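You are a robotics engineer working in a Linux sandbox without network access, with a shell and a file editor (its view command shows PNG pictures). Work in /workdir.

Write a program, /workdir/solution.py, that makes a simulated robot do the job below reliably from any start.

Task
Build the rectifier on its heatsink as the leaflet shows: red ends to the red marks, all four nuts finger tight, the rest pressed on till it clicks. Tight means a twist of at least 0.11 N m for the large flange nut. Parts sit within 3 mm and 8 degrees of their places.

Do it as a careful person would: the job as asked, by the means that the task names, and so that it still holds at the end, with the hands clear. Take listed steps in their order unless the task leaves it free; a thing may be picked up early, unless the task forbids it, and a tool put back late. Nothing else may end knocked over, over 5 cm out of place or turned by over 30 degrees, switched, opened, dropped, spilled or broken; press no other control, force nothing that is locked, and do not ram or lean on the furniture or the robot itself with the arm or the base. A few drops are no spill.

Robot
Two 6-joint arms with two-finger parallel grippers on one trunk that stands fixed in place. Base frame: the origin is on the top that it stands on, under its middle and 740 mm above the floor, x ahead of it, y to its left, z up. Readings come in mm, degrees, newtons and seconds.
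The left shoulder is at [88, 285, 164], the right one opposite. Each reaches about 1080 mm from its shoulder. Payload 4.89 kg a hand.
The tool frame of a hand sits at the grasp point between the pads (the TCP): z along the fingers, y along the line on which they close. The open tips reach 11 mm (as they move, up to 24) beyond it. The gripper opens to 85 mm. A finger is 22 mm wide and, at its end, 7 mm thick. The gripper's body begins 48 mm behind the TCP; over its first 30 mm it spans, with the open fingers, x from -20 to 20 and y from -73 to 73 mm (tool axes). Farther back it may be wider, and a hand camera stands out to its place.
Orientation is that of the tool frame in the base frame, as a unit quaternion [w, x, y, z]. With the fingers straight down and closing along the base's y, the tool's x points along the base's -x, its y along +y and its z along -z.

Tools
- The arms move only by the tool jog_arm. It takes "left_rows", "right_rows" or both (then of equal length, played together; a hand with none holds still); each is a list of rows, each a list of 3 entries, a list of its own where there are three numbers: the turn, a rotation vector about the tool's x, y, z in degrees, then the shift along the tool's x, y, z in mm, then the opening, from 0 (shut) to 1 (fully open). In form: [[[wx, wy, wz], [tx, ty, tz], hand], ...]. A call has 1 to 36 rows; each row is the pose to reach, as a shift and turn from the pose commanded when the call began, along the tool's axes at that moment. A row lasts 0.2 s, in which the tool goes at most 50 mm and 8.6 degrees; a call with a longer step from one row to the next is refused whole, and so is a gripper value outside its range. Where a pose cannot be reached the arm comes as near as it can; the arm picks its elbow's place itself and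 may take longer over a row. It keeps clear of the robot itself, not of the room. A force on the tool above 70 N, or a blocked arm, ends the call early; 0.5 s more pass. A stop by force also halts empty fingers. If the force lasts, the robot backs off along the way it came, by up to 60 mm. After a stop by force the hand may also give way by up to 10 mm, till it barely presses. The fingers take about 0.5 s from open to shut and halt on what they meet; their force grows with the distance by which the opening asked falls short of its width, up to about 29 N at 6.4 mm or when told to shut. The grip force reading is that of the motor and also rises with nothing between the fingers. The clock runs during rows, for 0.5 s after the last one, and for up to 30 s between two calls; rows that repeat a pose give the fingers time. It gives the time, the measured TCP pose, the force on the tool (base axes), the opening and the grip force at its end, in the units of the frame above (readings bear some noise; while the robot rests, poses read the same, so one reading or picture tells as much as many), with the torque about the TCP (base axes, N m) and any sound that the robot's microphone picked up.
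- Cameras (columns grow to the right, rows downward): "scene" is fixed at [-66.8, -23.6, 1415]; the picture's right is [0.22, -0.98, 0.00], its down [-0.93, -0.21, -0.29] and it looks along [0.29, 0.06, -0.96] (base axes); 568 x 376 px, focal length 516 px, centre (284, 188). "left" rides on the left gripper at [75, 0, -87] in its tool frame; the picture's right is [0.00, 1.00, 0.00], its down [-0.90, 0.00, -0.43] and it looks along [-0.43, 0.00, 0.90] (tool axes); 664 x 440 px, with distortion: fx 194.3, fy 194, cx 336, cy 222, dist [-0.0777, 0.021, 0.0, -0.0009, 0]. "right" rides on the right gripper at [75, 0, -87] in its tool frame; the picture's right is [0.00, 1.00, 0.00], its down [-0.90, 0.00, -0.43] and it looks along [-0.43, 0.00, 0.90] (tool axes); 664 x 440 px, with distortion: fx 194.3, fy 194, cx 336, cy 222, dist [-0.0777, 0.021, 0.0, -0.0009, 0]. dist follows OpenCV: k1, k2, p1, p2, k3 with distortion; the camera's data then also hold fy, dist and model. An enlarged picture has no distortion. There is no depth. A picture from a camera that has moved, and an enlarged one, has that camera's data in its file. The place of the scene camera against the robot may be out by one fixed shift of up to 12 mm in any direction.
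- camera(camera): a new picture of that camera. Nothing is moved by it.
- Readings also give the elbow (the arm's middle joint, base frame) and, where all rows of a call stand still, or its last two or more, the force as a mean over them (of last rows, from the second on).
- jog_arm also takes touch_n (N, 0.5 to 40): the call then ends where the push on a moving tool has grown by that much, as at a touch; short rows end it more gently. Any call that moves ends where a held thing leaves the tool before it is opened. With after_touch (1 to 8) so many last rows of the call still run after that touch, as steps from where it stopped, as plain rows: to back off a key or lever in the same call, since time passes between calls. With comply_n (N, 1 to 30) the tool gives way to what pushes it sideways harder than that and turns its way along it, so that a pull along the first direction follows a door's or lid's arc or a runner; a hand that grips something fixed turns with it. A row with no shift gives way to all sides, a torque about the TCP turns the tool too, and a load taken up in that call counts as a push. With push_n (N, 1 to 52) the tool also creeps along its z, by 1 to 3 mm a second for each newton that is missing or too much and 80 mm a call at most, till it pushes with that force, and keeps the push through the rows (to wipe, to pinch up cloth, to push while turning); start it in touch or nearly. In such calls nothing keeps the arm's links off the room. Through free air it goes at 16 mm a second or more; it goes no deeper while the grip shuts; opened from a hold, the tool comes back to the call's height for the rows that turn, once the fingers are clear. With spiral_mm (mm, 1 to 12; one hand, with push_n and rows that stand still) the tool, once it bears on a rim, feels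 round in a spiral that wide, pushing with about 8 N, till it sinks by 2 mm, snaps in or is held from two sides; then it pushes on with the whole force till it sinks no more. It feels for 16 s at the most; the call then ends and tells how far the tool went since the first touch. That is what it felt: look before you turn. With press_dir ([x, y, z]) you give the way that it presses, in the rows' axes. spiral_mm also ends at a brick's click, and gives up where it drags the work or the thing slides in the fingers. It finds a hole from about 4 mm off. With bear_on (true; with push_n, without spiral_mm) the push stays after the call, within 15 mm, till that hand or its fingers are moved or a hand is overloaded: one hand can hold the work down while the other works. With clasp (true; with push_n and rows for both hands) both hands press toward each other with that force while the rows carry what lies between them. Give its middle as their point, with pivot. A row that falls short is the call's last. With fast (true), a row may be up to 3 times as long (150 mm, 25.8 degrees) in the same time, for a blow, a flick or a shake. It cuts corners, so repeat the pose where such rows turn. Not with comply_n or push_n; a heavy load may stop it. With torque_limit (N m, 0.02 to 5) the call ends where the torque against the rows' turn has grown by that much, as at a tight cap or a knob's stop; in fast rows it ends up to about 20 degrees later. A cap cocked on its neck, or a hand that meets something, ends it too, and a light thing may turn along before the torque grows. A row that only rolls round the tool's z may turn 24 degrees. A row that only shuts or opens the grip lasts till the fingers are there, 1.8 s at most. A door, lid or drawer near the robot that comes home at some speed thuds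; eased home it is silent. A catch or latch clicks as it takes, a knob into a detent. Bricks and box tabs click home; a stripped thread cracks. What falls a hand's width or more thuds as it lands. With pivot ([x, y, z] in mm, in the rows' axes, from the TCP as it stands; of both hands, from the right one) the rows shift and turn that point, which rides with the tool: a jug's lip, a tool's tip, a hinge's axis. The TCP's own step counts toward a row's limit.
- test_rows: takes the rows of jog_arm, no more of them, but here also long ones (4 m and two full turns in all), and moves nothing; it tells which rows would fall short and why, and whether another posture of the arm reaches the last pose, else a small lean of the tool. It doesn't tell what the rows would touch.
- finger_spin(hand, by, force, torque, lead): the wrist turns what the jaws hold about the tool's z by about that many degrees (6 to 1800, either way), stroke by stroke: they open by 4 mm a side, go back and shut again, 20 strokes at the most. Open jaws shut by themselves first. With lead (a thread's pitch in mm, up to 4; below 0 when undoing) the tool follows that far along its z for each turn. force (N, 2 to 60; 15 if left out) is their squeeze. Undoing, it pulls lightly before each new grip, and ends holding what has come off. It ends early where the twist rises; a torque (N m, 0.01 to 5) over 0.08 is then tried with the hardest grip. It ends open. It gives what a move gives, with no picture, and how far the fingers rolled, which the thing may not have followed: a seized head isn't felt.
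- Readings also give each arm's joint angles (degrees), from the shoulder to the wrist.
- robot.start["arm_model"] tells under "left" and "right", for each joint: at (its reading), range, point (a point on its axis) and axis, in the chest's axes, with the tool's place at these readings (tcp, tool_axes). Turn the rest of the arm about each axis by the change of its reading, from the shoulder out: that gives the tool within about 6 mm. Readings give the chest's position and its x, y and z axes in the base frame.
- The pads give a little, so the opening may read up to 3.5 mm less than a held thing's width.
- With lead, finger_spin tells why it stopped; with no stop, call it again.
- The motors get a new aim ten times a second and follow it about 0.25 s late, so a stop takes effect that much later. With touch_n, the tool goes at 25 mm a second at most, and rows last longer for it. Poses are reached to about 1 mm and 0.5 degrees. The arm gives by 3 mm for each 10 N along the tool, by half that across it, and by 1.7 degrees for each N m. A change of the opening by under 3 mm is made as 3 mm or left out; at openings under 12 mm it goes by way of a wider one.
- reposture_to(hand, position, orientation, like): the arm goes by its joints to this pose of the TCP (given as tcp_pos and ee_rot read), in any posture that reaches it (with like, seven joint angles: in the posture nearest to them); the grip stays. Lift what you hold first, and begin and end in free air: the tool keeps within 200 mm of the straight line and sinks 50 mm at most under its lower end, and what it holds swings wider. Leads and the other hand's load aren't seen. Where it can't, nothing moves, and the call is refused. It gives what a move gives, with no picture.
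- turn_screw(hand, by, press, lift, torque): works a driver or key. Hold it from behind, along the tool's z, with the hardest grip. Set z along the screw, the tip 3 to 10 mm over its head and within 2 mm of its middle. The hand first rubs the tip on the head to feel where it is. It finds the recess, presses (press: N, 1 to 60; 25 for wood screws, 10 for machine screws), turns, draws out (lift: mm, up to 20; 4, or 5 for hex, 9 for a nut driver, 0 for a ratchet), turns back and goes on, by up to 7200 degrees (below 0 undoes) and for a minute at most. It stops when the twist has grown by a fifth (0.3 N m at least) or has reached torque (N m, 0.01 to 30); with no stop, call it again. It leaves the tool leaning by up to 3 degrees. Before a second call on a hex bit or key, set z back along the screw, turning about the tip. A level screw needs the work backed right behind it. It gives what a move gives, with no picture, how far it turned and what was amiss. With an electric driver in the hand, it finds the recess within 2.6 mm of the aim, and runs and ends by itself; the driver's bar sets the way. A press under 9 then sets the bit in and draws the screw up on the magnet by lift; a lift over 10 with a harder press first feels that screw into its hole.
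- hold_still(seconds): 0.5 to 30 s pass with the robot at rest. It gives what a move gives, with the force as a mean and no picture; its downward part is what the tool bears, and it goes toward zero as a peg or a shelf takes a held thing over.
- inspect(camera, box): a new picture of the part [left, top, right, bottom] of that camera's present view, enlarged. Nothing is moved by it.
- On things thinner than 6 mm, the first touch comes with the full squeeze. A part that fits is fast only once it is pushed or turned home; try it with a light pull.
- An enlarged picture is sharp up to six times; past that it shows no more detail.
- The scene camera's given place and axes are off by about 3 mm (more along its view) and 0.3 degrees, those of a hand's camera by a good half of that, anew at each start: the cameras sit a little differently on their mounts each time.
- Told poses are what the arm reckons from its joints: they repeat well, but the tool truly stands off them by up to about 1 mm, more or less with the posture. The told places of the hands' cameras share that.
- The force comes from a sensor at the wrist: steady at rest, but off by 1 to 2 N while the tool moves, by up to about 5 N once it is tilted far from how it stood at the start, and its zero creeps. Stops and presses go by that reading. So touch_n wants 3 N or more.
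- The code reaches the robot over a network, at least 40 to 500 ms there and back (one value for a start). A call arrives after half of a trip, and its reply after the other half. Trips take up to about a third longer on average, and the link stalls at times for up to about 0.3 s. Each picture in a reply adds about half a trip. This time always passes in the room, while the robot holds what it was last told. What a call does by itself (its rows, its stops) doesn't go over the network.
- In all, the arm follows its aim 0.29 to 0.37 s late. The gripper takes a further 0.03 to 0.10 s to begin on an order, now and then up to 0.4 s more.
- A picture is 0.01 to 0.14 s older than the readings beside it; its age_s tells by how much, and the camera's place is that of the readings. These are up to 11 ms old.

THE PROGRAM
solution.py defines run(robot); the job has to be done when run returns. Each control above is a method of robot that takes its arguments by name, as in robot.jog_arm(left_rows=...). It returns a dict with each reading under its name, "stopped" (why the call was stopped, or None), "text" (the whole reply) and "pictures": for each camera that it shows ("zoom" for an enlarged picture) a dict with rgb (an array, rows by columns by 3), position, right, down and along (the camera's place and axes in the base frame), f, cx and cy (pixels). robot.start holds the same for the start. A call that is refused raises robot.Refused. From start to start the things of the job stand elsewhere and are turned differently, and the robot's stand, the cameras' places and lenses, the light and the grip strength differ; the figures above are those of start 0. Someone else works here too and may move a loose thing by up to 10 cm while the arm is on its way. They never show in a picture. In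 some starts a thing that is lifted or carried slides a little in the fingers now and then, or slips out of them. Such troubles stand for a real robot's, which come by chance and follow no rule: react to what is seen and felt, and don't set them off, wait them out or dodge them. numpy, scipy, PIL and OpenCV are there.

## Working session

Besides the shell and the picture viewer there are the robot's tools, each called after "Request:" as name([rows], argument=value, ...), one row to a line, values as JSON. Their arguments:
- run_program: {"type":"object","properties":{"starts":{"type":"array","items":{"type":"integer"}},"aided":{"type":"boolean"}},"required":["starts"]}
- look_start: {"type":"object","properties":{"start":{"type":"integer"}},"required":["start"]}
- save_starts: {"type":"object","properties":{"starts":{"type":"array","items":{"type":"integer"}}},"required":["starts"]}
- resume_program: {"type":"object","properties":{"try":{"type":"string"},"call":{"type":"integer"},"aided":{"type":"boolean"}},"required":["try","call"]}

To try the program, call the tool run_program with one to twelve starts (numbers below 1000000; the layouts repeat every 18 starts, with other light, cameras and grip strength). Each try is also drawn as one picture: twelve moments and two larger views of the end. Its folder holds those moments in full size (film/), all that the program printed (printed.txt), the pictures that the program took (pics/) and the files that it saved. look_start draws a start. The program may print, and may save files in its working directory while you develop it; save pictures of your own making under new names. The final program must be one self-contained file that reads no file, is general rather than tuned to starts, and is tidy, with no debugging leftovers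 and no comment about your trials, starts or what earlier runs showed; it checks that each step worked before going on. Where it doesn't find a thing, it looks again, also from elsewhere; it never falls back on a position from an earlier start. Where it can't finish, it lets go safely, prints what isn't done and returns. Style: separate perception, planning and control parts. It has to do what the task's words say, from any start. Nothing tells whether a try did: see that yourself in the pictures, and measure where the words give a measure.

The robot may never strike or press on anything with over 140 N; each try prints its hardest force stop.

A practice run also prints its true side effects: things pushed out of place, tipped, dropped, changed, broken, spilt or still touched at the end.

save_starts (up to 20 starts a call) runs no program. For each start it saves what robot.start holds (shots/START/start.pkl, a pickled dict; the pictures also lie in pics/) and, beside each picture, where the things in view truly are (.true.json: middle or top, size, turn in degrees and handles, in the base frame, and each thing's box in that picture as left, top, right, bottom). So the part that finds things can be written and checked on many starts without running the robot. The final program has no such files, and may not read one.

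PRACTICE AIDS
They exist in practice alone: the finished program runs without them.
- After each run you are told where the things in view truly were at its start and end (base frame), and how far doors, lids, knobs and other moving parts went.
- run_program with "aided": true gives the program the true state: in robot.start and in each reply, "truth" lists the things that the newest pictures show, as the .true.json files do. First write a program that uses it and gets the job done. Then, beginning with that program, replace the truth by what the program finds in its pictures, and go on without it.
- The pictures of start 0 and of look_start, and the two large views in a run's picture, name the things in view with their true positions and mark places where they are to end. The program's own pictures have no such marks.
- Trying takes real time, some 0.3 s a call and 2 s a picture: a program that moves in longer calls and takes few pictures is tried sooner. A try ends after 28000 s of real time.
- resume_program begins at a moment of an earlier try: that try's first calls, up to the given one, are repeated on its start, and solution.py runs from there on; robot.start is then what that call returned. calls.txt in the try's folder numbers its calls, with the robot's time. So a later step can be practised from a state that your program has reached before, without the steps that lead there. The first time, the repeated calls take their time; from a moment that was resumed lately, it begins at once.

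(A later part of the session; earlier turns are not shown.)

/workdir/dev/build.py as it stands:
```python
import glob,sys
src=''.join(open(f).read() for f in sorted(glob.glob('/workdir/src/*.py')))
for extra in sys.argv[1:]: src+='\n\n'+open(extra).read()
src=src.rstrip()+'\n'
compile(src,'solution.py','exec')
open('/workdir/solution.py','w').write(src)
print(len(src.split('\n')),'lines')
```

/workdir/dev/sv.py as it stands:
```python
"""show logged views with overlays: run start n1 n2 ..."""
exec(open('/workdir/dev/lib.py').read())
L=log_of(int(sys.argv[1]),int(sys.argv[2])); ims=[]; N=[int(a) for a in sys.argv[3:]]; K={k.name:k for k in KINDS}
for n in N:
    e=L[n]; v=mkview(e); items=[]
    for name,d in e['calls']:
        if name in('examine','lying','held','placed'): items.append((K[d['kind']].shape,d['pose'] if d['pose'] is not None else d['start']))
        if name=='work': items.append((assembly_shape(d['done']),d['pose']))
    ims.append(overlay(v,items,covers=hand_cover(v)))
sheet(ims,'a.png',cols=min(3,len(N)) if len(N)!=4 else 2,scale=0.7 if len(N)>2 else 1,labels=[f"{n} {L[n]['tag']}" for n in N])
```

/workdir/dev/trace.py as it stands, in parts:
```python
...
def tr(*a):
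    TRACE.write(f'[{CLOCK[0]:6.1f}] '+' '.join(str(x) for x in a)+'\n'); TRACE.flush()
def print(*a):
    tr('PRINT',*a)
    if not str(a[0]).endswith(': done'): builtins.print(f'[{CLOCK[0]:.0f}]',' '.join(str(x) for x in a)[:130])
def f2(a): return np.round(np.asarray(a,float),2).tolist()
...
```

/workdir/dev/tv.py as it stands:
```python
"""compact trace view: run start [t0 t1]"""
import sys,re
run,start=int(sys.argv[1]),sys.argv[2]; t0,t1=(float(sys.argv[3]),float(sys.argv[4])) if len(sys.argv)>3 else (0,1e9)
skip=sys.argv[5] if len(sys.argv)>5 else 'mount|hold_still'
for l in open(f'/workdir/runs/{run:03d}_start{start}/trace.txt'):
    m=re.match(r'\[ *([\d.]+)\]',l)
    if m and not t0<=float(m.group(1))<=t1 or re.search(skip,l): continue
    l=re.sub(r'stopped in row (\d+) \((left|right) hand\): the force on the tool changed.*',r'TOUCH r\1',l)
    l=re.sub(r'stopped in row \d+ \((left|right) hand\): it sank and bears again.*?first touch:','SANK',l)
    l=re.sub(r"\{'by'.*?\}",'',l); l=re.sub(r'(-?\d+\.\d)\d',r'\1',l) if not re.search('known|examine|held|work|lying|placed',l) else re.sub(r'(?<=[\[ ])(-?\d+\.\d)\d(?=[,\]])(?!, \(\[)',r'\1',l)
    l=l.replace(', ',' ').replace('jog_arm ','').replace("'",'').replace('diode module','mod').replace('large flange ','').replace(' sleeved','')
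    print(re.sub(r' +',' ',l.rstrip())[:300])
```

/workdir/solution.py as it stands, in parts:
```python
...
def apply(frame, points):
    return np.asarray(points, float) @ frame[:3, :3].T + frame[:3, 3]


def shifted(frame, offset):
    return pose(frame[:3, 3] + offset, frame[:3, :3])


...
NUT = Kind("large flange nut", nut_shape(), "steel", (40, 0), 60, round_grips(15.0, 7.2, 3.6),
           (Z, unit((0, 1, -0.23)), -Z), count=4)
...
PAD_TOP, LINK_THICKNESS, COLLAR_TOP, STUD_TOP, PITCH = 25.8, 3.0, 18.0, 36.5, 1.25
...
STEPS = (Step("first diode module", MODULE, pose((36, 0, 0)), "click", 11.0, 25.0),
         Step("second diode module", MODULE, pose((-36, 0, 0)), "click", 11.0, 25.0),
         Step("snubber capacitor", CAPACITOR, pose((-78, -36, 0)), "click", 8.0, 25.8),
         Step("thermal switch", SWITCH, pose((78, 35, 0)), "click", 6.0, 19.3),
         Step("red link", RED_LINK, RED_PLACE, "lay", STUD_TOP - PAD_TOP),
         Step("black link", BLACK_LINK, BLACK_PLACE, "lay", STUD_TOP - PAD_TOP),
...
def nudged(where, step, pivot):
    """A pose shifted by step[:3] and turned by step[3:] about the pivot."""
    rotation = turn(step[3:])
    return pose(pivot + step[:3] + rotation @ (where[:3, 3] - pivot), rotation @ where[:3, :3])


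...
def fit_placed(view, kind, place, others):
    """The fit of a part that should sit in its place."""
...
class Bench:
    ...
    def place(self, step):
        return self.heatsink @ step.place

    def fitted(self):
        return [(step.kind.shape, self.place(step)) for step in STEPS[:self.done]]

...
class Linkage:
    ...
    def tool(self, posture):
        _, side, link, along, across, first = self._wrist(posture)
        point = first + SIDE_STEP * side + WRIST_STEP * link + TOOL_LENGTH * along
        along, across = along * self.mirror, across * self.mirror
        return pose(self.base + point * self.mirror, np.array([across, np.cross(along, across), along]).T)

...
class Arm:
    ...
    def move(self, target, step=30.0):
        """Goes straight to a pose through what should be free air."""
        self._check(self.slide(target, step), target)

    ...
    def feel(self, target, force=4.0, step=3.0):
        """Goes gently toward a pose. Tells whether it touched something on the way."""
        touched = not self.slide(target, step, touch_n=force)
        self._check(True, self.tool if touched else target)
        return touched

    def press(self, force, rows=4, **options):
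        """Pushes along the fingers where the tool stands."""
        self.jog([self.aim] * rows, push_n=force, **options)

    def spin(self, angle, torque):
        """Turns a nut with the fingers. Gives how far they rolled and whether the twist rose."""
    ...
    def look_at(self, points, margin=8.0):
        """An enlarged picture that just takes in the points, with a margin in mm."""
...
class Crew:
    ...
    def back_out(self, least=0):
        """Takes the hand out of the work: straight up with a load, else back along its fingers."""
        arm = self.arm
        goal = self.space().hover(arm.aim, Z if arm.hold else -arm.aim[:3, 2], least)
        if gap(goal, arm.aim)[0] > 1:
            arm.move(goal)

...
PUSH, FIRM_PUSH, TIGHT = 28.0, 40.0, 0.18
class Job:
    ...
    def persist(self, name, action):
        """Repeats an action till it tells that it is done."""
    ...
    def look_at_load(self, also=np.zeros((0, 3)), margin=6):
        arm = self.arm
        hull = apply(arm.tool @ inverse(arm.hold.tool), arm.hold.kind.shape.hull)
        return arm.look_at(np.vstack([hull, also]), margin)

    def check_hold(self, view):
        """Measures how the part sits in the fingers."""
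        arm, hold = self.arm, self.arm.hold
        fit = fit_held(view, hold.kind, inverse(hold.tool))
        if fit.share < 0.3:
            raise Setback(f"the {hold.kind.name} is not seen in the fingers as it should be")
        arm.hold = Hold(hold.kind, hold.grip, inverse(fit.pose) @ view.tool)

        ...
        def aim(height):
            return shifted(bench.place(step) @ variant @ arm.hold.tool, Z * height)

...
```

View /workdir/v/a.png

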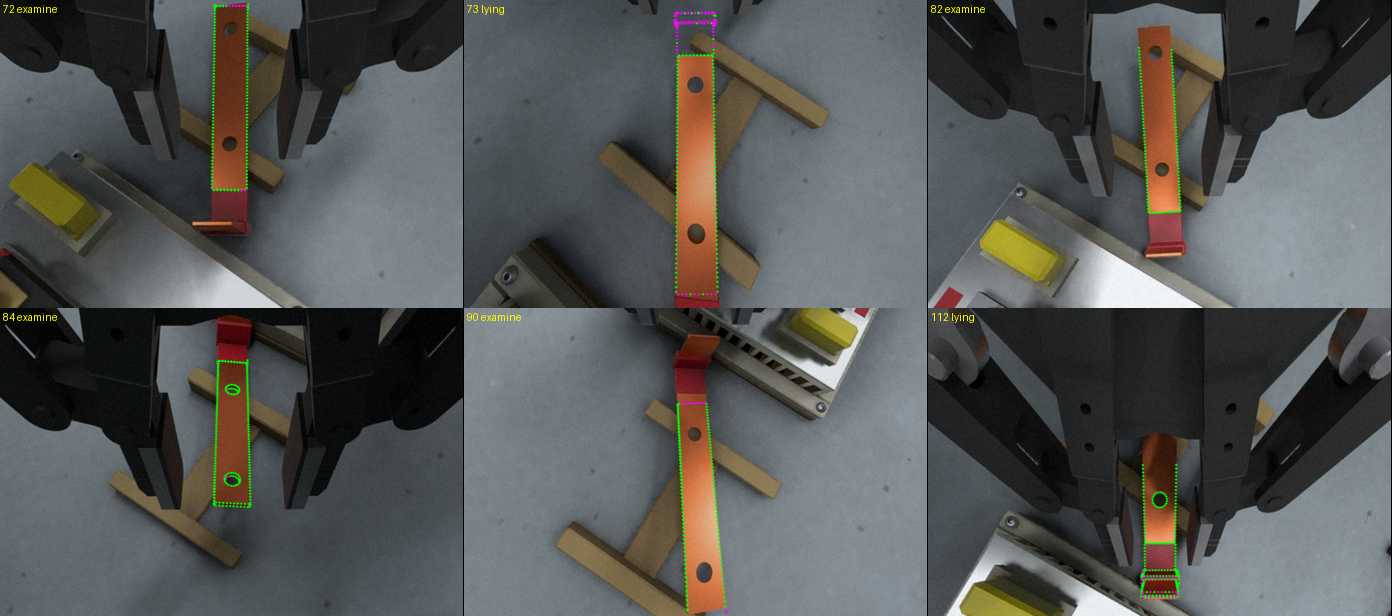

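```bash
cd /workdir && python3 dev/tv.py 21 69 35 345 'mount|hold_still|work|touch_n: 7' | cut -c1-260
```

```text
[ 46.6] examine 23 mod [207.3 375.8 18.2] (0.86 ([-0.1 -1.4 0.1] [0.0 -0.1 -0.0]) up [0.0 -0.0 1.0])
[ 46.6] move first mod mod [207.1 374.4 18.3] right park 0 grip 2 open 50 cost 4.1 lean 0 final
[ 48.8] lying 24 0.8 ([0.0 -0.0 -0.0] [-0.0 -0.0 0.0])
[ 52.3] #42 r 6 {touch_n: 7.0} [222.2 380.5 31.4] F [0.8 -0.8 0.3] w 50.4
[ 55.1] #44 r 3 {} [222.2 380.5 96.0] F [-0.1 -0.8 -0.8] w 0.0 stopped in row 3 (right hand): the held thing left the tool; the commanded pose is now the
[ 55.1] PRINT first mod: the part has left the fingers
[ 55.1] == attempt first mod after call 44
[ 55.1] move first mod mod [128.3 275.1 18.2] right park 0 grip 3 open 82 cost 8.0 lean 0 final
[ 58.7] examine 25 mod [128.3 275.1 18.2] (0.8 ([-0.4 -1.1 0.3] [-0.0 0.0 -0.2]) up [0.0 -0.0 1.0])
[ 58.7] move first mod mod [127.8 273.9 18.5] right park 0 grip 3 open 82 cost 7.2 lean 0 final
[ 61.0] lying 26 0.53 ([0.1 -0.0 -0.2] [0.2 0.2 -0.0])
[ 64.2] #50 r 4 {touch_n: 7.0} [130.4 270.6 29.0] F [0.3 -0.5 -0.3] w 82.0
[ 67.5] held 27 0.58 ([-0.2 -0.0 0.2] [0.0 -1.0 0.3])
[ 73.9] #54 r 21 {} [223.8 193.5 115.6] F [-0.1 -1.0 -1.1] w 0.0 stopped in row 21 (right hand): the held thing left the tool; the commanded pose is now th
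[ 73.9] PRINT first mod: the part has left the fingers
[ 73.9] == attempt first mod after call 54
[ 76.7] plan view 28 right [336.9 175.4 390.0] 0 [46. 16.] [406. 557.] 4
[ 76.7] known sens0.87@94,-85 nut0.92@108,-16 blac0.78@431,414 red0.83@410,176 capa0.88@117,148 boot0.88@343,-45 nut0.89@350,-178 nut0.82@239,22 swit0.71@394,-41 modu0.81@207,376 rest0.93@360,362 nut0.85@54,88 modu0.73@167,171t180 boot0.52@371,132 leaflet [484
[ 76.7] move first mod mod [206.9 376.2 18.2] right park 0 grip 2 open 50 cost 5.3 lean 0 final
[ 88.6] examine 33 mod [206.9 376.2 18.2] (0.86 ([-0.1 -1.4 0.1] [-0.0 -0.1 -0.0]) up [-0.0 -0.0 1.0])
[ 88.6] move first mod mod [206.7 374.7 18.4] right park 0 grip 2 open 50 cost 4.1 lean 0 final
[ 90.8] lying 34 0.77 ([0.0 -0.0 0.2] [0.0 -0.1 -0.0])
[ 94.5] #67 r 6 {touch_n: 7.0} [221.8 379.7 31.2] F [0.2 -0.6 0.1] w 50.4
[ 97.5] held 35 0.72 ([-0.2 0.0 0.3] [0.0 0.2 -0.0])
[ 105.2] held 37 0.76 ([-0.0 -0.0 -0.0] [-0.0 0.1 0.0])
[ 107.3] held 38 0.79 ([0.0 0.0 -0.2] [0.0 -0.1 -0.0])
[ 117.2] #79 r 3 {push_n: 28.0 spiral_mm: 3} [249.0 138.5 77.3] F [0.5 0.6 -1.3] w 34.0 SANK [-0.2 -1.0 -1.0] heard: snap
[ 120.0] PRINT first mod: done
[ 120.0] == attempt second mod after call 81
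[ 120.0] move second mod snubber capacitor [117.4 148.2 12.9] right park 0 grip 1 open 30 cost 2.9 lean 0 [326.0 16.4 0.2]
[ 133.5] examine 39 snubber capacitor [117.4 148.2 12.9] None
[ 133.5] PRINT second mod: the snubber capacitor is not where it was seen
[ 133.5] == attempt second mod after call 83
[ 133.5] PRINT second mod: no way to take the mod
[ 133.5] == attempt second mod after call 83
[ 145.5] plan view 40 right [224.6 294.7 390.3] 0 [-34. -63.] [527. 657.] 9
[ 145.5] known sens0.87@94,-85 boot0.88@343,-45 nut0.89@350,-178 swit0.71@394,-41 boot0.52@371,132 blac0.83@432,414 red0.86@410,176 rest0.95@361,361 capa0.68@105,143 nut0.92@108,-16 nut0.83@239,22 nut0.85@53,88 leaflet [484.3 176.1] unseen 0.27
[ 158.9] plan view 50 right [225.2 54.4 390.1] 0 [ -95. -383.] [666. 557.] 12
[ 158.9] known sens0.87@94,-85 boot0.52@371,132 rest0.95@361,361 blac0.81@432,415 red0.84@410,176 capa0.66@105,143 boot0.85@343,-45 nut0.88@350,-178 nut0.81@239,22 nut0.90@108,-16 nut0.92@54,88 swit0.74@395,-40 leaflet [484.3 176.1] unseen 0.15
[ 176.5] plan view 63 right [224.9 296.1 390.2] -180 [-134. -204.] [547. 817.] 12
[ 176.5] known sens0.87@94,-85 boot0.52@371,132 nut0.92@54,88 swit0.74@395,-40 red0.84@409,175 blac0.82@431,412 rest0.94@361,360 capa0.75@105,141 boot0.83@342,-46 nut0.87@349,-180 nut0.91@108,-18 nut0.85@239,20 modu0.51@165,167t176 leaflet [484.3 176.1] unseen
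[ 176.5] move second mod snubber capacitor [104.7 141.4 12.9] right park 0 grip 0 open 47 cost 2.2 lean 0 [346.0 16.3 0.2]
[ 201.4] examine 76 snubber capacitor [104.7 141.4 12.9] (0.8 ([-0.0 0.7 0.3] [0.1 -0.0 0.1]) up [0.0 0.0 1.0])
[ 203.2] lying 77 0.72 ([-0.1 -0.3 0.2] [0.1 -0.0 0.0])
[ 206.6] #129 r 5 {touch_n: 7.0} [104.5 141.8 35.5] F [-0.2 -1.1 0.5] w 47.2
[ 209.7] held 78 0.55 ([-0.3 0.0 -0.2] [-0.2 -0.0 0.1])
[ 217.2] #135 r 9 {touch_n: 4.0} [345.9 16.3 35.3] F [1.9 -1.2 1.5] w 30.8 TOUCH r9
[ 219.9] == attempt second mod after call 137
[ 240.8] plan view 82 left [115.4 655.5 389.6] 0 [-133. 117.] [587. 817.] 9
[ 240.8] known sens0.87@94,-85 boot0.52@371,132 nut0.92@54,88 swit0.74@395,-40 red0.84@409,175 blac0.82@431,412 rest0.94@361,360 boot0.83@342,-46 nut0.87@349,-180 nut0.91@108,-18 nut0.85@239,20 modu0.51@165,167t176 capa0.95@346,16 leaflet [484.3 176.1] unseen 
[ 256.6] plan view 92 left [335.6 -64.2 389.6] 90 [-135. -384.] [706. 356.] 12
[ 256.6] known boot0.52@371,132 swit0.74@395,-40 blac0.82@431,412 rest0.94@361,360 nut0.87@349,-180 capa0.95@346,16 red0.85@409,174 sens0.90@96,-88 boot0.90@343,-46 nut0.90@55,85 nut0.89@109,-19 nut0.87@240,19 modu0.53@164,184t92 leaflet [484.3 176.1] unseen 0
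[ 256.6] move second mod mod [163.5 184.2 13.1] right park 0 grip 3 open 82 cost 8.5 lean 2 [298.7 -110.6 17.1]
[ 277.1] examine 105 mod [163.5 184.2 13.1] (0.55 ([0.6 0.3 -0.0] [-0.0 -0.1 0.1]) up [1.0 -0.0 -0.0])
[ 277.1] move second mod mod [164.2 184.5 13.0] right park 0 grip 3 open 82 cost 6.5 lean 2 [298.7 -110.6 17.1]
[ 279.8] lying 106 0.37 ([0.1 0.1 0.6] [0.0 -0.0 0.1])
[ 279.8] PRINT second mod: the mod has moved
[ 281.4] == attempt second mod after call 180
[ 281.4] move second mod mod [164.2 184.5 13.0] right park 0 grip 3 open 82 cost 6.5 lean 2 [298.7 -110.6 17.1]
[ 282.8] examine 107 mod [164.2 184.5 13.0] (0.56 ([0.3 0.0 -0.0] [-0.0 -0.1 0.1]) up [1.0 -0.0 -0.0])
[ 282.8] move second mod mod [164.5 184.6 12.9] right park 0 grip 3 open 82 cost 6.5 lean 2 [298.7 -110.6 17.1]
[ 286.7] lying 108 0.35 ([0.0 0.0 0.5] [0.0 0.0 -0.0])
[ 286.7] PRINT second mod: the mod has moved
[ 288.4] == attempt second mod after call 186
[ 288.4] move second mod mod [164.5 184.6 12.9] right park 0 grip 3 open 82 cost 6.5 lean 2 [298.7 -110.6 17.1]
[ 289.9] examine 109 mod [164.5 184.6 12.9] (0.66 ([-1.4 -0.0 4.1] [0.2 1.6 0.3]) up [1.0 0.0 -0.0])
[ 289.9] move second mod mod [163.1 184.6 17.1] right park 0 grip 3 open 82 cost 6.3 lean 0 [298.7 -110.6 17.1]
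[ 292.6] lying 110 0.52 ([0.2 -0.0 -0.1] [0.0 0.0 0.0])
[ 296.1] #192 r 5 {touch_n: 7.0} [164.5 185.1 27.1] F [0.7 -0.9 0.2] w 82.0
[ 299.4] held 111 0.62 ([-0.0 0.0 0.2] [-0.0 2.0 -0.0])
[ 308.3] #198 r 9 {touch_n: 4.0} [286.3 -123.0 24.4] F [0.6 -0.8 1.1] w 66.0 TOUCH r9
[ 311.1] == attempt second mod after call 200
[ 311.1] move second mod mod [285.8 -123.5 17.1] left park 0 grip 3 open 82 cost 19.2 lean 45 [425.8 -123.7 0.1]
[ 320.6] PRINT second mod: the left arm fell short of its pose
[ 320.6] == attempt second mod after call 202
[ 320.6] move second mod mod [285.8 -123.5 17.1] left park 0 grip 3 open 82 cost 21.0 lean 45 [245.9 -63.4 0.1]
[ 327.7] examine 112 mod [285.8 -123.5 17.1] (0.73 ([0.8 0.8 -1.4] [-0.5 0.3 0.3]) up [1.0 -0.0 0.0])
[ 327.7] move second mod mod [286.7 -122.6 15.7] left park 0 grip 3 open 82 cost 19.8 lean 44 [245.9 -63.4 0.1]
[ 332.1] lying 113 0.71 ([-0.0 0.1 -0.0] [0.1 -0.0 0.1])
[ 335.6] #210 l 5 {touch_n: 7.0} [281.8 -128.7 24.6] F [-0.2 0.0 1.9] w 82.4
[ 338.9] held 114 0.72 ([-0.8 -0.0 0.5] [0.2 -0.4 0.0])
```

```bash
cd /workdir && python3 dev/sv.py 21 69 26 39 105 106 110 113; python3 dev/tv.py 21 69 440 480 | cut -c1-260; grep -h "left the tool" runs/0*/trace.txt | cut -c1-400 | head
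```

```text
[ 450.6] #273 l 3 {push_n: 28.0 spiral_mm: 3} [299.5 96.0 76.3] F [-0.3 1.3 2.0] w 15.6 SANK [-0.3 -0.7 -6.0] heard: snap
[ 453.2] PRINT thermal switch: done
[ 453.2] == attempt red link after call 275
[ 453.2] move red link red link [409.3 173.5 21.1] left park 0 grip 0 open 14 cost 1.1 lean 0 final
[ 454.6] examine 133 red link [409.3 173.5 21.1] (0.85 ([-0.9 1.8 -0.1] [-0.1 0.0 -0.0]) up [0.0 0.0 1.0])
[ 454.6] move red link red link [408.3 175.3 21.0] left park 0 grip 0 open 19 cost 1.4 lean 0 final
[ 457.4] lying 134 0.91 ([0.1 0.1 -0.8] [0.0 -0.1 0.0])
[ 461.2] #281 l 7 {touch_n: 7.0} [368.7 122.3 44.1] F [0.3 -0.1 0.3] w 18.4
[ 463.9] #283 l 3 {} [368.3 122.5 119.6] F [0.0 0.6 -0.3] w 0.0 stopped in row 3 (left hand): the held thing left the tool; the commanded pose is now the
[ 463.9] PRINT red link: the part has left the fingers
[ 463.9] == attempt red link after call 283
[ 467.2] plan view 135 left [113.9 175.0 390.2] 0 [ 6. -4.] [527. 356.] 4
[ 467.2] known boot0.52@371,132 blac0.82@431,412 rest0.94@361,360 nut0.87@349,-180 sens0.90@96,-88 boot0.90@343,-46 nut0.89@109,-19 red0.86@409,175 nut0.86@240,20 nut0.90@53,86 leaflet [481.3 176.1] unseen 0.28
[ 467.2] move red link red link [409.0 174.9 21.1] left park 0 grip 0 open 19 cost 1.6 lean 0 final
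[ 474.2] examine 140 red link [409.0 174.9 21.1] (0.84 ([-0.2 0.5 -0.1] [-0.0 0.0 0.0]) up [0.0 0.0 1.0])
[ 474.2] move red link red link [408.8 175.5 21.0] left park 0 grip 0 open 19 cost 1.1 lean 0 final
[ 477.6] lying 141 0.92 ([0.3 0.1 -0.8] [-0.0 -0.1 -0.0])
[  55.1]   #44 jog_arm r 3 {} [222.2, 380.5, 96.0] F [-0.1, -0.8, -0.8] w 0.0 stopped in row 3 (right hand): the held thing left the tool; the commanded pose is now the
[  73.9]   #54 jog_arm r 21 {} [223.8, 193.5, 115.6] F [-0.1, -1.0, -1.1] w 0.0 stopped in row 21 (right hand): the held thing left the tool; the commanded pose is now th
[ 463.9]   #283 jog_arm l 3 {} [368.3, 122.5, 119.6] F [0.0, 0.6, -0.3] w 0.0 stopped in row 3 (left hand): the held thing left the tool; the commanded pose is now the 
[  79.8]   #58 jog_arm r 3 {} [438.7, 156.1, 94.2] F [-0.3, -1.3, -1.5] w 0.0 stopped in row 3 (right hand): the held thing left the tool; the commanded pose is now the
```

View /workdir/v/a.png

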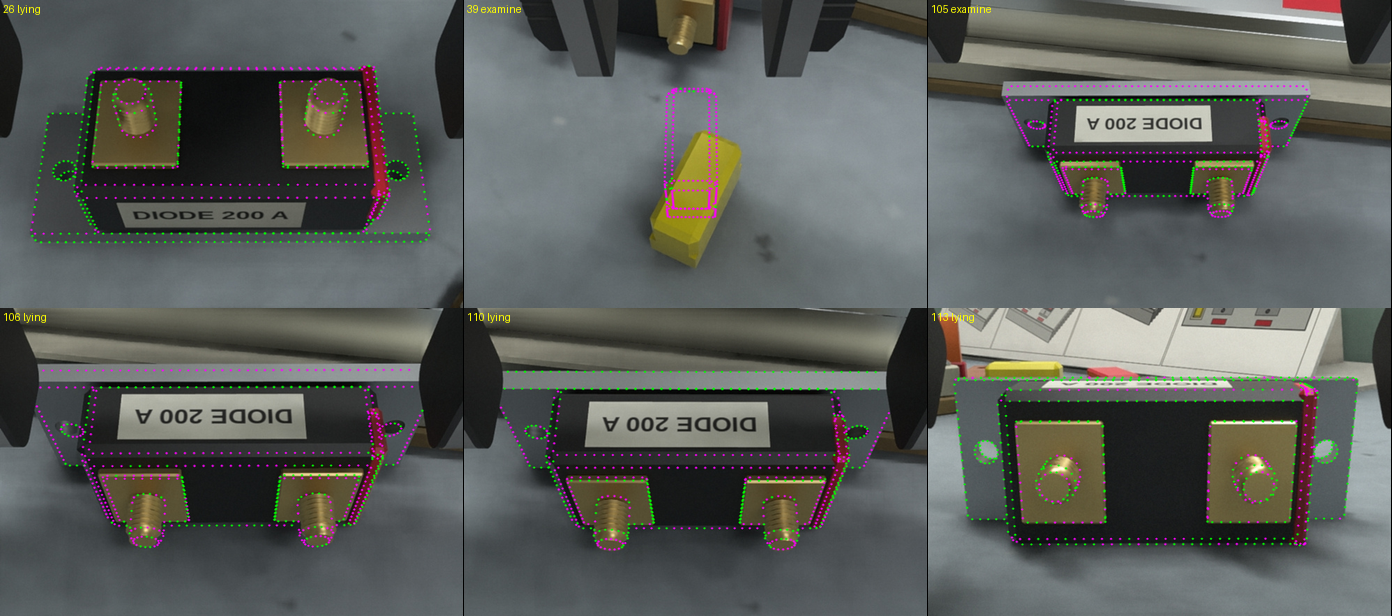

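```bash
cd /workdir && cat > dev/slides.py <<'E'
import re,glob,sys,numpy as np
for f in sorted(glob.glob('/workdir/runs/0*/trace.txt')):
    if int(f.split('/')[3][:3])<int(sys.argv[1]): continue
    n=0;name='';out=[];lifts=0
    for l in open(f):
        if ' lying ' in l: n=0; lifts+=1
        if '] move ' in l: name=l.split('move ')[1].split('[')[0][-16:]+' g'+l.split('grip ')[1][0]
        m=re.search(r' held (\d+) ([\d.]+) \((\[.*?\]), (\[.*?\])\)',l)
        if m:
            n+=1; a=np.array(eval(m.group(3))); b=np.array(eval(m.group(4)))
            if np.abs(a).max()>1.2 or np.abs(b).max()>2.5: out.append(f'   {name} look{n} v{m.group(1)} s{m.group(2)} {a.round(1).tolist()} {b.round(1).tolist()}')
        if 'left the tool' in l: out.append(f'   {name} DROP after look{n} '+l[:60].split('jog_arm')[-1])
    print(f.split('/')[3],lifts,'takes'); print('\n'.join(out)) if out else None
E
python3 dev/slides.py 17
```

```text
018_start1 13 takes
018_start10 13 takes
   t terminal boot  g0 look2 v101 s0.9 [-0.0, 0.2, 2.7] [-0.2, 0.4, 0.2]
018_start2 12 takes
    thermal switch  g0 look2 v63 s0.76 [-1.4, 0.4, 1.5] [-0.1, 0.3, -0.0]
   ck sleeved link  g0 look2 v88 s0.84 [-0.2, 0.2, 5.0] [0.9, 1.5, 0.4]
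    current sensor  g0 look2 v132 s0.67 [0.3, -0.1, 1.8] [0.1, 0.4, 0.1]
018_start3 13 takes
019_start1 0 takes
019_start10 0 takes
020_start9 0 takes
021_start54 2 takes
   le diode module  g1 look1 v31 s0.24 [-3.2, 0.1, 4.4] [0.4, 15.0, -0.1]
021_start59 2 takes
021_start62 14 takes
021_start63 17 takes
021_start66 12 takes
   ck sleeved link  g0 look1 v98 s0.82 [0.7, 0.2, -1.4] [0.1, -0.2, -0.1]
021_start69 21 takes
   le diode module  g2 DROP after look0  r 3 {} [222.2, 380.5, 96.0] F [-0.1, 
   le diode module  g3 DROP after look1  r 21 {} [223.8, 193.5, 115.6] F [-0.1
   ubber capacitor  g0 look2 v125 s0.61 [0.4, -0.0, 1.8] [-0.0, -0.2, -0.1]
    thermal switch  g0 look2 v131 s0.69 [-1.1, -0.1, 3.7] [-0.1, -0.1, -0.1]
   ed sleeved link  g0 DROP after look0  l 3 {} [368.3, 122.5, 119.6] F [0.0,
021_start70 19 takes
   le diode module  g0 DROP after look0  r 3 {} [438.7, 156.1, 94.2] F [-0.3, 
   le diode module  g3 look1 v40 s0.63 [-0.3, 0.1, 4.2] [0.2, -1.0, 0.1]
   le diode module  g0 look2 v58 s0.66 [0.3, -0.0, 1.8] [-0.0, 0.0, -0.0]
   ed sleeved link  g0 look1 v115 s0.89 [-0.5, -0.1, 1.3] [0.6, -0.0, 0.2]
021_start71 13 takes
```

```bash
cd /workdir && python3 dev/tv.py 21 59 60 200 'mount|hold_still' | cut -c1-250; cat dev/c2.py; cat dev/truth.py | head -40
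```

```text
[ 70.3] #53 r 3 {push_n: 28.0 spiral_mm: 3} [314.6 89.3 77.8] F [0.4 0.3 1.3] w 34.0 SANK [-1.1 0.3 -1.2] heard: snap
[ 73.2] PRINT first mod: done
[ 73.2] == attempt second mod after call 55
[ 73.2] move second mod mod [230.6 418.6 18.2] right park 0 grip 2 open 50 cost 4.9 lean 0 final
[ 78.0] examine 29 mod [230.6 418.6 18.2] (0.85 ([-1.0 -1.5 0.5] [-0.2 0.0 0.1]) up [0.0 -0.0 1.0])
[ 78.0] move second mod mod [229.5 417.1 18.8] right park 0 grip 2 open 50 cost 4.4 lean 0 final
[ 80.0] lying 30 0.83 ([0.0 -0.0 0.6] [-0.1 -0.1 0.0])
[ 83.8] #61 r 6 {touch_n: 7.0} [236.4 402.7 31.9] F [-0.1 -0.6 0.7] w 50.5
[ 87.3] held 31 0.81 ([0.0 0.0 -0.2] [-0.1 0.3 -0.0])
[ 92.4] work 32 0.8 1439 ([-0.7 0.1 0.0] [-0.0 0.0 0.0]) [314.5 125.1 48.2]
[ 92.4] held 33 0.78 ([0.0 -0.0 -0.0] [-0.0 0.0 -0.0])
[ 94.8] held 34 0.8 ([0.0 -0.0 -0.2] [-0.0 -0.0 -0.0])
[ 94.8] work 34 0.81 1064 ([-0.1 0.0 -0.2] [-0.0 0.0 -0.0]) [314.4 125.2 48.0]
[ 105.4] #72 r 3 {push_n: 28.0 spiral_mm: 3} [298.2 160.4 79.1] F [0.7 -0.5 1.6] w 34.0 SANK [-0.8 -0.9 -0.1]
[ 108.3] work 35 0.73 1329 ([0.3 -0.6 0.0] [-0.0 0.0 -0.0]) [314.7 124.5 48.1]
[ 108.3] placed 35 0.85 ([-0.0 -0.0 0.7] [0.0 0.2 0.3])
[ 115.0] #78 r 10 {push_n: 40.0} [315.2 160.9 95.3] F [-5.9 -7.5 38.7] w 0.0 heard: snap
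[ 116.5] PRINT second mod: the right arm fell short of its pose
[ 116.5] == attempt second mod after call 79
[ 119.8] plan view 36 right [274.0 244.2 390.5] 0 [ -44. -294.] [737. 767.] 12
[ 119.8] known boot0.94@280,-100 swit0.71@279,-263 blac0.89@440,288t90 capa0.89@140,-63 nut0.91@482,-37 nut0.90@91,69 red0.89@150,120 rest0.92@421,381 sens0.86@377,-52 nut0.91@485,127 nut0.84@243,-9 swit0.63@280,-277 leaflet [531.5 125.1] unseen 0.09
[ 151.1] plan view 52 left [384.3 484.7 389.5] -90 [-82. 45.] [759. 767.] 12
[ 151.1] known boot0.94@280,-100 swit0.71@279,-263 blac0.89@440,288t90 capa0.89@140,-63 nut0.91@482,-37 nut0.90@91,69 red0.89@150,120 sens0.86@377,-52 nut0.84@243,-9 swit0.63@280,-277 rest0.94@418,382 nut0.89@483,130 boot0.60@157,65 leaflet [531.5 12
[ 169.9] plan view 65 left [274.8 -115.0 390.0] 90 [ -85. -435.] [756. 346.] 12
[ 169.9] known swit0.71@279,-263 capa0.89@140,-63 nut0.91@482,-37 swit0.63@280,-277 rest0.94@418,382 nut0.89@483,130 boot0.60@157,65 blac0.89@441,287t90 red0.89@152,119 sens0.85@378,-51 boot0.96@280,-99 nut0.91@92,68 nut0.89@244,-9 leaflet [531.5 125
[ 191.0] plan view 78 right [275.4 245.1 389.4] -180 [ -84. -295.] [579. 766.] 12
[ 191.0] known swit0.71@279,-263 capa0.89@140,-63 swit0.63@280,-277 boot0.60@157,65 blac0.89@441,287t90 red0.89@152,119 boot0.96@280,-99 nut0.89@244,-9 rest0.94@420,382 sens0.85@376,-51 nut0.90@91,69 nut0.90@482,-37 nut0.91@485,128 leaflet [534.5 125
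 File "solution.py" line 2368 in run
 else: job.run()
 ~~~~~~~^^
 File "solution.py" line 1948 in run
 self.persist(step.name functools.partial(self.attempt step))
 ~~~~~~~~~~~~^^^^^^^^^^^^^^^^^^^^^^^^^^^^^^^^^^^^^^^^^^^^^^^^^^
 File "solution.py" line 1961 in persist
 if action():
 ~~~~~~^^
 File "solution.py" line 2339 in g
 r=f(self,*a,**k)
 File "solution.py" line 2067 in attempt
 self.look_closely(thing)
 ~~~~~~~~~~~~~~~~~^^^^^^^
 File "solution.py" line 2114 in look_closely
 seen = examine(self.arm.look_at(thing.hull 25) thing self.crew.spheres() bench.fixtures() tumbled)
 File "solution.py" line 2327 in g
 r=f(*a,**k); after(r,*a,**k); return r
 File "solution.py" line 996 in examine
 found = [finder.refine(kind thing.pose) *finder.parts([kind] tumbled thing.level)]
 ~~~~~~~~~~~~~^^^^^^^^^^^^^^^^^^
 File "solution.py" line 941 in refine
 return Thing(kind fit.pose math.sqrt(max(share 0) * self.agreement(kind fit.pose)))
 ~~~~~~~~~~~~~~^^^^^^^^^^^^^^^^
 File "solution.py" line 955 in agreement
 weights shares = np.array(shares).T
 ^^^^^^^^^^^^^^^
ValueError: not enough values to unpack (expected 2 got 0)

exec(open('/workdir/dev/lib.py').read())
st=pickle.load(open('/workdir/shots/0/start.pkl','rb'))
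LK={s:Linkage(st['arm_model'][s],np.array(st['chest position'])) for s in ('left','right')}
def spheres(PP): return np.vstack([MAST]+[np.vstack(LK[s].spheres(LK[s].posture(p.tool))[:3]) for s,p in zip(('right','left'),PP)])
starts=[int(a) for a in sys.argv[1:]] or range(36,54)
ims=[]
for s in starts:
    t0=time.time(); PP=plans(s); F=[Finder(p,spheres(PP)) for p in PP]; t1=time.time()
    hs=[f.heatsink() for f in F]; h=max([x for x in hs if x],key=lambda x:x.count*x.share); H=h.pose
    T=truth(s); Ht=[t for t in T if 'heatsink' in t['name']][0]['centre']
    lf=LeafletFinder(H)
    for f in F: lf.add(f)
    Lf=lf.best(); t2=time.time()
    Lt=[t for t in T if t['name']=='leaflet' and abs(t['centre'][1]-Ht[1])<300][0]
    print(f"== {s} H err",H[:2,3]-Ht[:2],[round(x.share,2) if x else None for x in hs],'leaflet',(apply(Lf,(0,96,0))[:2]-Lt['centre'][:2],round(heading(Lf[:3,0])-Lt['yaw'],1)) if Lf is not None else None,f'{t1-t0:.1f} {t2-t1:.1f}')
    hit=set()
    for f in F:
        f.keep_to(apply(H,np.c_[oblong(1000,620,-20,-40),np.full(4,-46)])); f.block_out(HEATSINK_BODY,H,3); f.block_out(LEAFLET,Lf,3)
        t0=time.time(); found=f.parts(); out=[]
        for th in found:
            c=(th.hull.min(0)+th.hull.max(0))/2
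            cand=[(np.linalg.norm(th.middle[:2]-t['centre'][:2]),i,t) for i,t in enumerate(T) if t['name']==th.kind.name]
            d,i,t=min(cand,key=lambda x:x[0]); dy=wrap(heading(th.pose[:3,0])-t['yaw'],th.kind.period or 1); tilt=angle_between(th.pose[:3,2],Z)
            bad=d>5 or abs(dy)>6 or abs(tilt-t['tilt'])>4
            if d<20: hit.add(i)
            out.append(f"{th.kind.name.split()[0 if 'link' in th.kind.name else -1][:5]}:{th.quality:.2f}"+(f"!!(d{d:.0f} y{dy:.0f} t{tilt:.0f}/{t['tilt']} @{th.middle.round()})" if bad else ''))
        miss=[(t['name'],t['centre'][:2]) for t in T if any(t['name']==k.name for k in KINDS) and f.shows(np.array(t['centre'],float)[None]+np.c_[circle(15,sides=8),np.zeros(8)]).all() and not any(th.kind.name==t['name'] and np.linalg.norm(th.middle[:2]-t['centre'][:2])<20 for th in found)]
        print('  ',f'{time.time()-t0:.1f}s',' '.join(out),'MISS' if miss else '',miss or '')
        if len(starts)<4:
            p=f.plan; p2=copy.copy(p); p2.rgb=u8(p.rgb*(0.55+0.45*f.open[...,None])); ims.append(np.rot90(overlay(p2,[(th.kind.shape,th.pose) for th in found])))
if ims: Image.fromarray(cv2.resize(np.hstack([np.vstack(ims[i:i+2][::-1]) for i in range(0,len(ims),2)]),None,fx=0.8 if len(ims)<5 else .55,fy=0.8 if len(ims)<5 else .55,interpolation=cv2.INTER_AREA)).save('/workdir/v/a.png')
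import json,glob,numpy as np
EXTRA={2:[('large flange nut',214,-189,172),('large flange nut',142,-171,-22),('current sensor',153,-276,46)],
7:[('large flange nut',65,-200,166),('large flange nut',130,-141,-76),('large flange nut',202,203,-170),('large flange nut',143,-242,80),('diode module',198,422,159),('thermal switch',101,-44,83),('link rest',263,289,-77),('finned heatsink',215,25,-90)],
9:[('large flange nut',-13,119,-25),('large flange nut',65,217,7),('thermal switch',183,111,-168),('link rest',360,510,-90)],
12:[('large flange nut',196,125,-87)],15:[('diode module',127,274,128),('large flange nut',52,87,-31),('large flange nut',107,-17,146)],17:[('large flange nut',124,126,3)],13:[('large flange nut',27,-224,-169)]}
def truth(n):
    n%=18; out=[]
    def add(t):
        if not any(o['name']==t['name'] and np.hypot(*(np.array(o['centre'][:2])-t['centre'][:2]))<12 for o in out): out.append(t)
    for s in (n,n+18):
        for f in glob.glob(f'/workdir/shots/{s}/pics/*.true.json'):
            for t in json.load(open(f))['things']: add(t)
    for name,x,y,yaw in EXTRA.get(n,[]):
        if name=='link rest' and any(o['name']==name for o in out): continue
        add(dict(name=name,centre=[x,y,6],yaw=yaw,tilt=0))
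    return out
if __name__=='__main__':
    from collections import Counter
    for n in range(18):
        c=Counter(t['name'] for t in truth(n)); print(n,c['large flange nut'],c['diode module'],[k for k in ('red sleeved link','black sleeved link','terminal boot','current sensor','thermal switch','snubber capacitor','link rest') if c[k]!=1],[ (t['name'],t['centre'],t['tilt']) for t in truth(n) if t['tilt']])
```

```bash
cd /workdir && ls -t dev | head -30; grep -l RESUME dev/*; grep "== attempt" runs/021_start62/trace.txt | tail -8; python3 dev/tv.py 21 62 0 1000 | grep -A22 "attempt nut 1" | cut -c1-330; tail -3 runs/021_start62/calls.txt
```

```text
slides.py
sv.py
tv.py
p2.py
ed.py
q5.py
x1b.py
q3.py
q4.py
q1.py
bound2.pkl
bound.pkl
q2.py
x1.py
lib.py
trace.py
p1.py
cache_17.pkl
cache_12.pkl
cache_16.pkl
cache_15.pkl
cache_14.pkl
cache_13.pkl
cache_11.pkl
cache_10.pkl
cache_8.pkl
cache_7.pkl
cache_6.pkl
cache_5.pkl
cache_4.pkl
dev/trace.py
[ 251.7] == attempt nut 1 after call 207
[ 405.6] == attempt nut 2 after call 229
[ 560.9] == attempt nut 3 after call 250
[ 718.2] == attempt nut 4 after call 271
[ 741.7] == attempt nut 4 after call 285
[ 894.7] == attempt terminal boot after call 306
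[ 924.4] == attempt current sensor after call 325
[ 952.0] == attempt current sensor after call 340
[ 251.7] == attempt nut 1 after call 207
[ 251.7] move nut 1 nut [300.5 113.4 5.5] left park 0 grip 2 open 31 cost 0.3 lean 0 final
[ 255.7] examine 103 nut [300.5 113.4 5.5] (0.92 ([-0.0 1.3 0.0] [-0.0 -0.0 4.1]) up [0.0 -0.0 1.0])
[ 255.7] move nut 1 nut [300.4 114.8 5.5] left park 0 grip 2 open 31 cost 0.2 lean 0 final
[ 257.9] lying 104 0.88 ([0.1 -0.1 0.2] [0.0 0.0 -0.0])
[ 260.5] #214 l 4 {touch_n: 7.0} [301.0 114.9 28.7] F [-0.3 -0.1 0.0] w 31.2
[ 262.9] held 105 0.92 ([0.2 0.0 -0.7] [-0.0 0.0 0.0])
[ 265.3] work 106 0.79 2295 ([0.5 0.0 0.5] [0.1 0.0 -0.0]) [314.5 325.6 47.5]
[ 265.3] held 107 0.94 ([0.2 0.0 -0.3] [0.0 0.0 -0.0])
[ 267.2] held 108 0.92 ([0.1 -0.0 -0.2] [0.0 -0.0 -0.0])
[ 267.2] work 108 0.71 712 ([-0.3 -0.3 0.0] [0.0 0.1 0.1]) [314.1 325.3 47.6]
[ 270.6] #224 l 7 {touch_n: 4.0} [295.5 289.0 110.4] F [0.5 -0.2 0.5] w 12.8 TOUCH r7
[ 272.0] #225 l 4 {push_n: 4.0} [295.6 289.0 110.4] F [-0.7 -0.4 3.7] w 12.8
[ 331.2] #226 finger_spin l 0 [294.0 288.8 105.5] F [-0.3 0.2 -0.1] w 21.2 fingers rolled: 1050.0 strokes: 7
[ 404.5] #227 finger_spin l 0 [294.4 289.2 101.8] F [-0.3 0.1 -0.1] w 21.2 the twist at the wrist rose to the torque asked for fingers rolled: 976.0 strokes: 8
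[ 405.6] work 109 0.76 888 ([0.0 0.3 -0.0] [-0.0 0.0 0.0]) [314.1 325.6 47.5]
[ 405.6] placed 109 0.89 ([0.0 0.0 0.0] [-0.1 -0.2 4.9])
[ 405.6] PRINT nut 1: done
[ 405.6] == attempt nut 2 after call 229
[ 405.6] move nut 2 nut [275.7 11.7 5.5] left park 0 grip 1 open 31 cost 0.1 lean 0 final
[ 409.8] examine 110 nut [275.7 11.7 5.5] (0.93 ([0.2 -1.1 0.0] [-0.0 -0.0 -1.1]) up [0.0 -0.0 1.0])
[ 409.8] move nut 2 nut [276.0 10.5 5.5] left park 0 grip 1 open 31 cost 0.1 lean 0 final
[ 411.2] lying 111 0.94 ([-0.3 -0.4 0.2] [0.0 -0.0 -0.0])
358 980.6 s jog_arm
359 981.7 s jog_arm
360 987.5 s jog_arm
```

```bash
cd /workdir && cat > dev/res.py <<'E'
"""build solution.py for resuming: run start call [hookfile]"""
import sys,pickle,subprocess,glob
run,start,call=int(sys.argv[1]),sys.argv[2],int(sys.argv[3])
st=pickle.load(open(glob.glob(f'/workdir/runs/{run:03d}_start{start}*/states.pkl')[0],'rb'))[call]; st['call']=call
open('/workdir/dev/_resume.py','w').write(f'RESUME={pickle.dumps(st)!r}\n')
subprocess.run(['python3','/workdir/dev/build.py','/workdir/dev/trace.py','/workdir/dev/_resume.py']+sys.argv[4:])
E
cat > dev/h_nut.py <<'E'
def HOOK(job):
    cases=iter([((2.0,0),0),((0,3.5),0),((0,0),6),((1.0,0),12)])
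    def screw_on(step,aim):
        arm=job.arm; (dx,dy),tilt=next(cases); tr('CASE',dx,dy,tilt)
        def a2(h):
            seat=job.bench.place(step)[:3,3]+Z*h
            return shifted(nudged(aim(h),np.r_[0,0,0,aim(h)[:3,1]*tilt],seat),np.array([dx,dy,0]))
        arm.move(a2(step.entry+6))
        t=arm.feel(a2(step.entry-4),step=1.5); tr('touch',t,'height',round(arm.tool[2,3]-a2(0)[2,3],1))
        arm.press(4.0); tr('pressed off',f2(arm.tool[:3,3]-a2(0)[:3,3]))
        job.check_hold(job.look_at_load())
        z0=a2(0); arm.hold=None; total=0
        for k in range(4):
            angle,tight=arm.spin(600 if k==0 else 1800,TIGHT); total+=angle
            tr('spun',angle,tight,f2(arm.tool[:3,3]-z0[:3,3]),arm.reply['text'][-300:].replace('\n',' | ') if arm.reply['stopped'] else '')
            view=arm.look_at(apply(job.bench.place(step),NUT.shape.hull),20)
            fit_placed(view,NUT,shifted(job.bench.place(step),Z*max(0,step.entry-total/360*PITCH)),job.bench.fitted())
            if tight: break
        if tight and total<1500:
            angle,_=arm.spin(-(total+500),TIGHT); tr('undone',angle,arm.width,arm.reply['stopped'])
            arm.look_at(apply(job.bench.place(step),NUT.shape.hull),20)
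        job.crew.back_out(60); arm.look_at(apply(job.bench.place(step),NUT.shape.hull),20)
    job.screw_on=screw_on
    for step in STEPS[job.bench.done:10]:
        job.persist(step.name,functools.partial(job.attempt,step)); job.bench.done+=1
E
python3 dev/res.py 21 62 207 dev/h_nut.py
```

```text
2403 lines
```

Request:
resume_program(try="021_start62", call=207)

```text
start 62: the program ran to its end; ended at 674 s after 133 calls; force stops 0; side effects: none; picture: runs/022_start62/film.png
truly, at the start (base frame, mm): red sleeved link middle [244.0, 656.0, 21.0], turned -38.0 degrees; black sleeved link middle [496.0, 630.0, 21.0], turned 1.0 degrees; diode module middle [446.0, 298.0, 18.0], turned 78.0 degrees; large flange nut middle [269.0, 517.0, 6.0], turned -16.0 degrees; diode module middle [442.0, 432.0, 18.0], turned -167.0 degrees; large flange nut middle [275.0, 11.0, 6.0], turned 25.0 degrees; large flange nut middle [300.0, 114.0, 6.0], turned -128.0 degrees; terminal boot middle [411.0, 182.0, 14.0], turned -178.0 degrees; current sensor middle [126.0, 303.0, 9.0], turned -126.0 degrees; thermal switch middle [324.0, -32.0, 10.0], turned 83.0 degrees; snubber capacitor middle [438.0, 118.0, 13.0], turned -165.0 degrees; leaflet middle [617.0, 304.0, 133.0], turned -89.0 degrees; link rest middle [410.0, 560.0, 7.0], turned -90.0 degrees; finned heatsink middle [315.0, 325.0, 33.0], turned -90.0 degrees
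truly, at the end (base frame, mm): red sleeved link middle [294.0, 307.0, 93.0], turned -90.0 degrees; black sleeved link middle [334.0, 344.0, 93.0], turned 91.0 degrees; diode module middle [314.0, 361.0, 64.0], turned -90.0 degrees; large flange nut middle [334.0, 289.0, 85.0], turned -161.0 degrees; large flange nut middle [294.0, 361.0, 81.0], turned 116.0 degrees; diode module middle [314.0, 289.0, 64.0], turned -89.0 degrees; large flange nut middle [333.0, 369.0, 85.0], turned -51.0 degrees; large flange nut middle [316.0, 274.0, 76.0], turned 56.0 degrees; terminal boot middle [411.0, 182.0, 14.0], turned -178.0 degrees; current sensor middle [126.0, 303.0, 9.0], turned -126.0 degrees; thermal switch middle [349.0, 247.0, 56.0], turned 117.0 degrees; snubber capacitor middle [278.0, 403.0, 59.0], turned -90.0 degrees; finned heatsink middle [314.0, 325.0, 33.0], turned -90.0 degrees; leaflet middle [617.0, 304.0, 133.0], turned -89.0 degrees; link rest middle [410.0, 560.0, 7.0], turned -90.0 degrees
```

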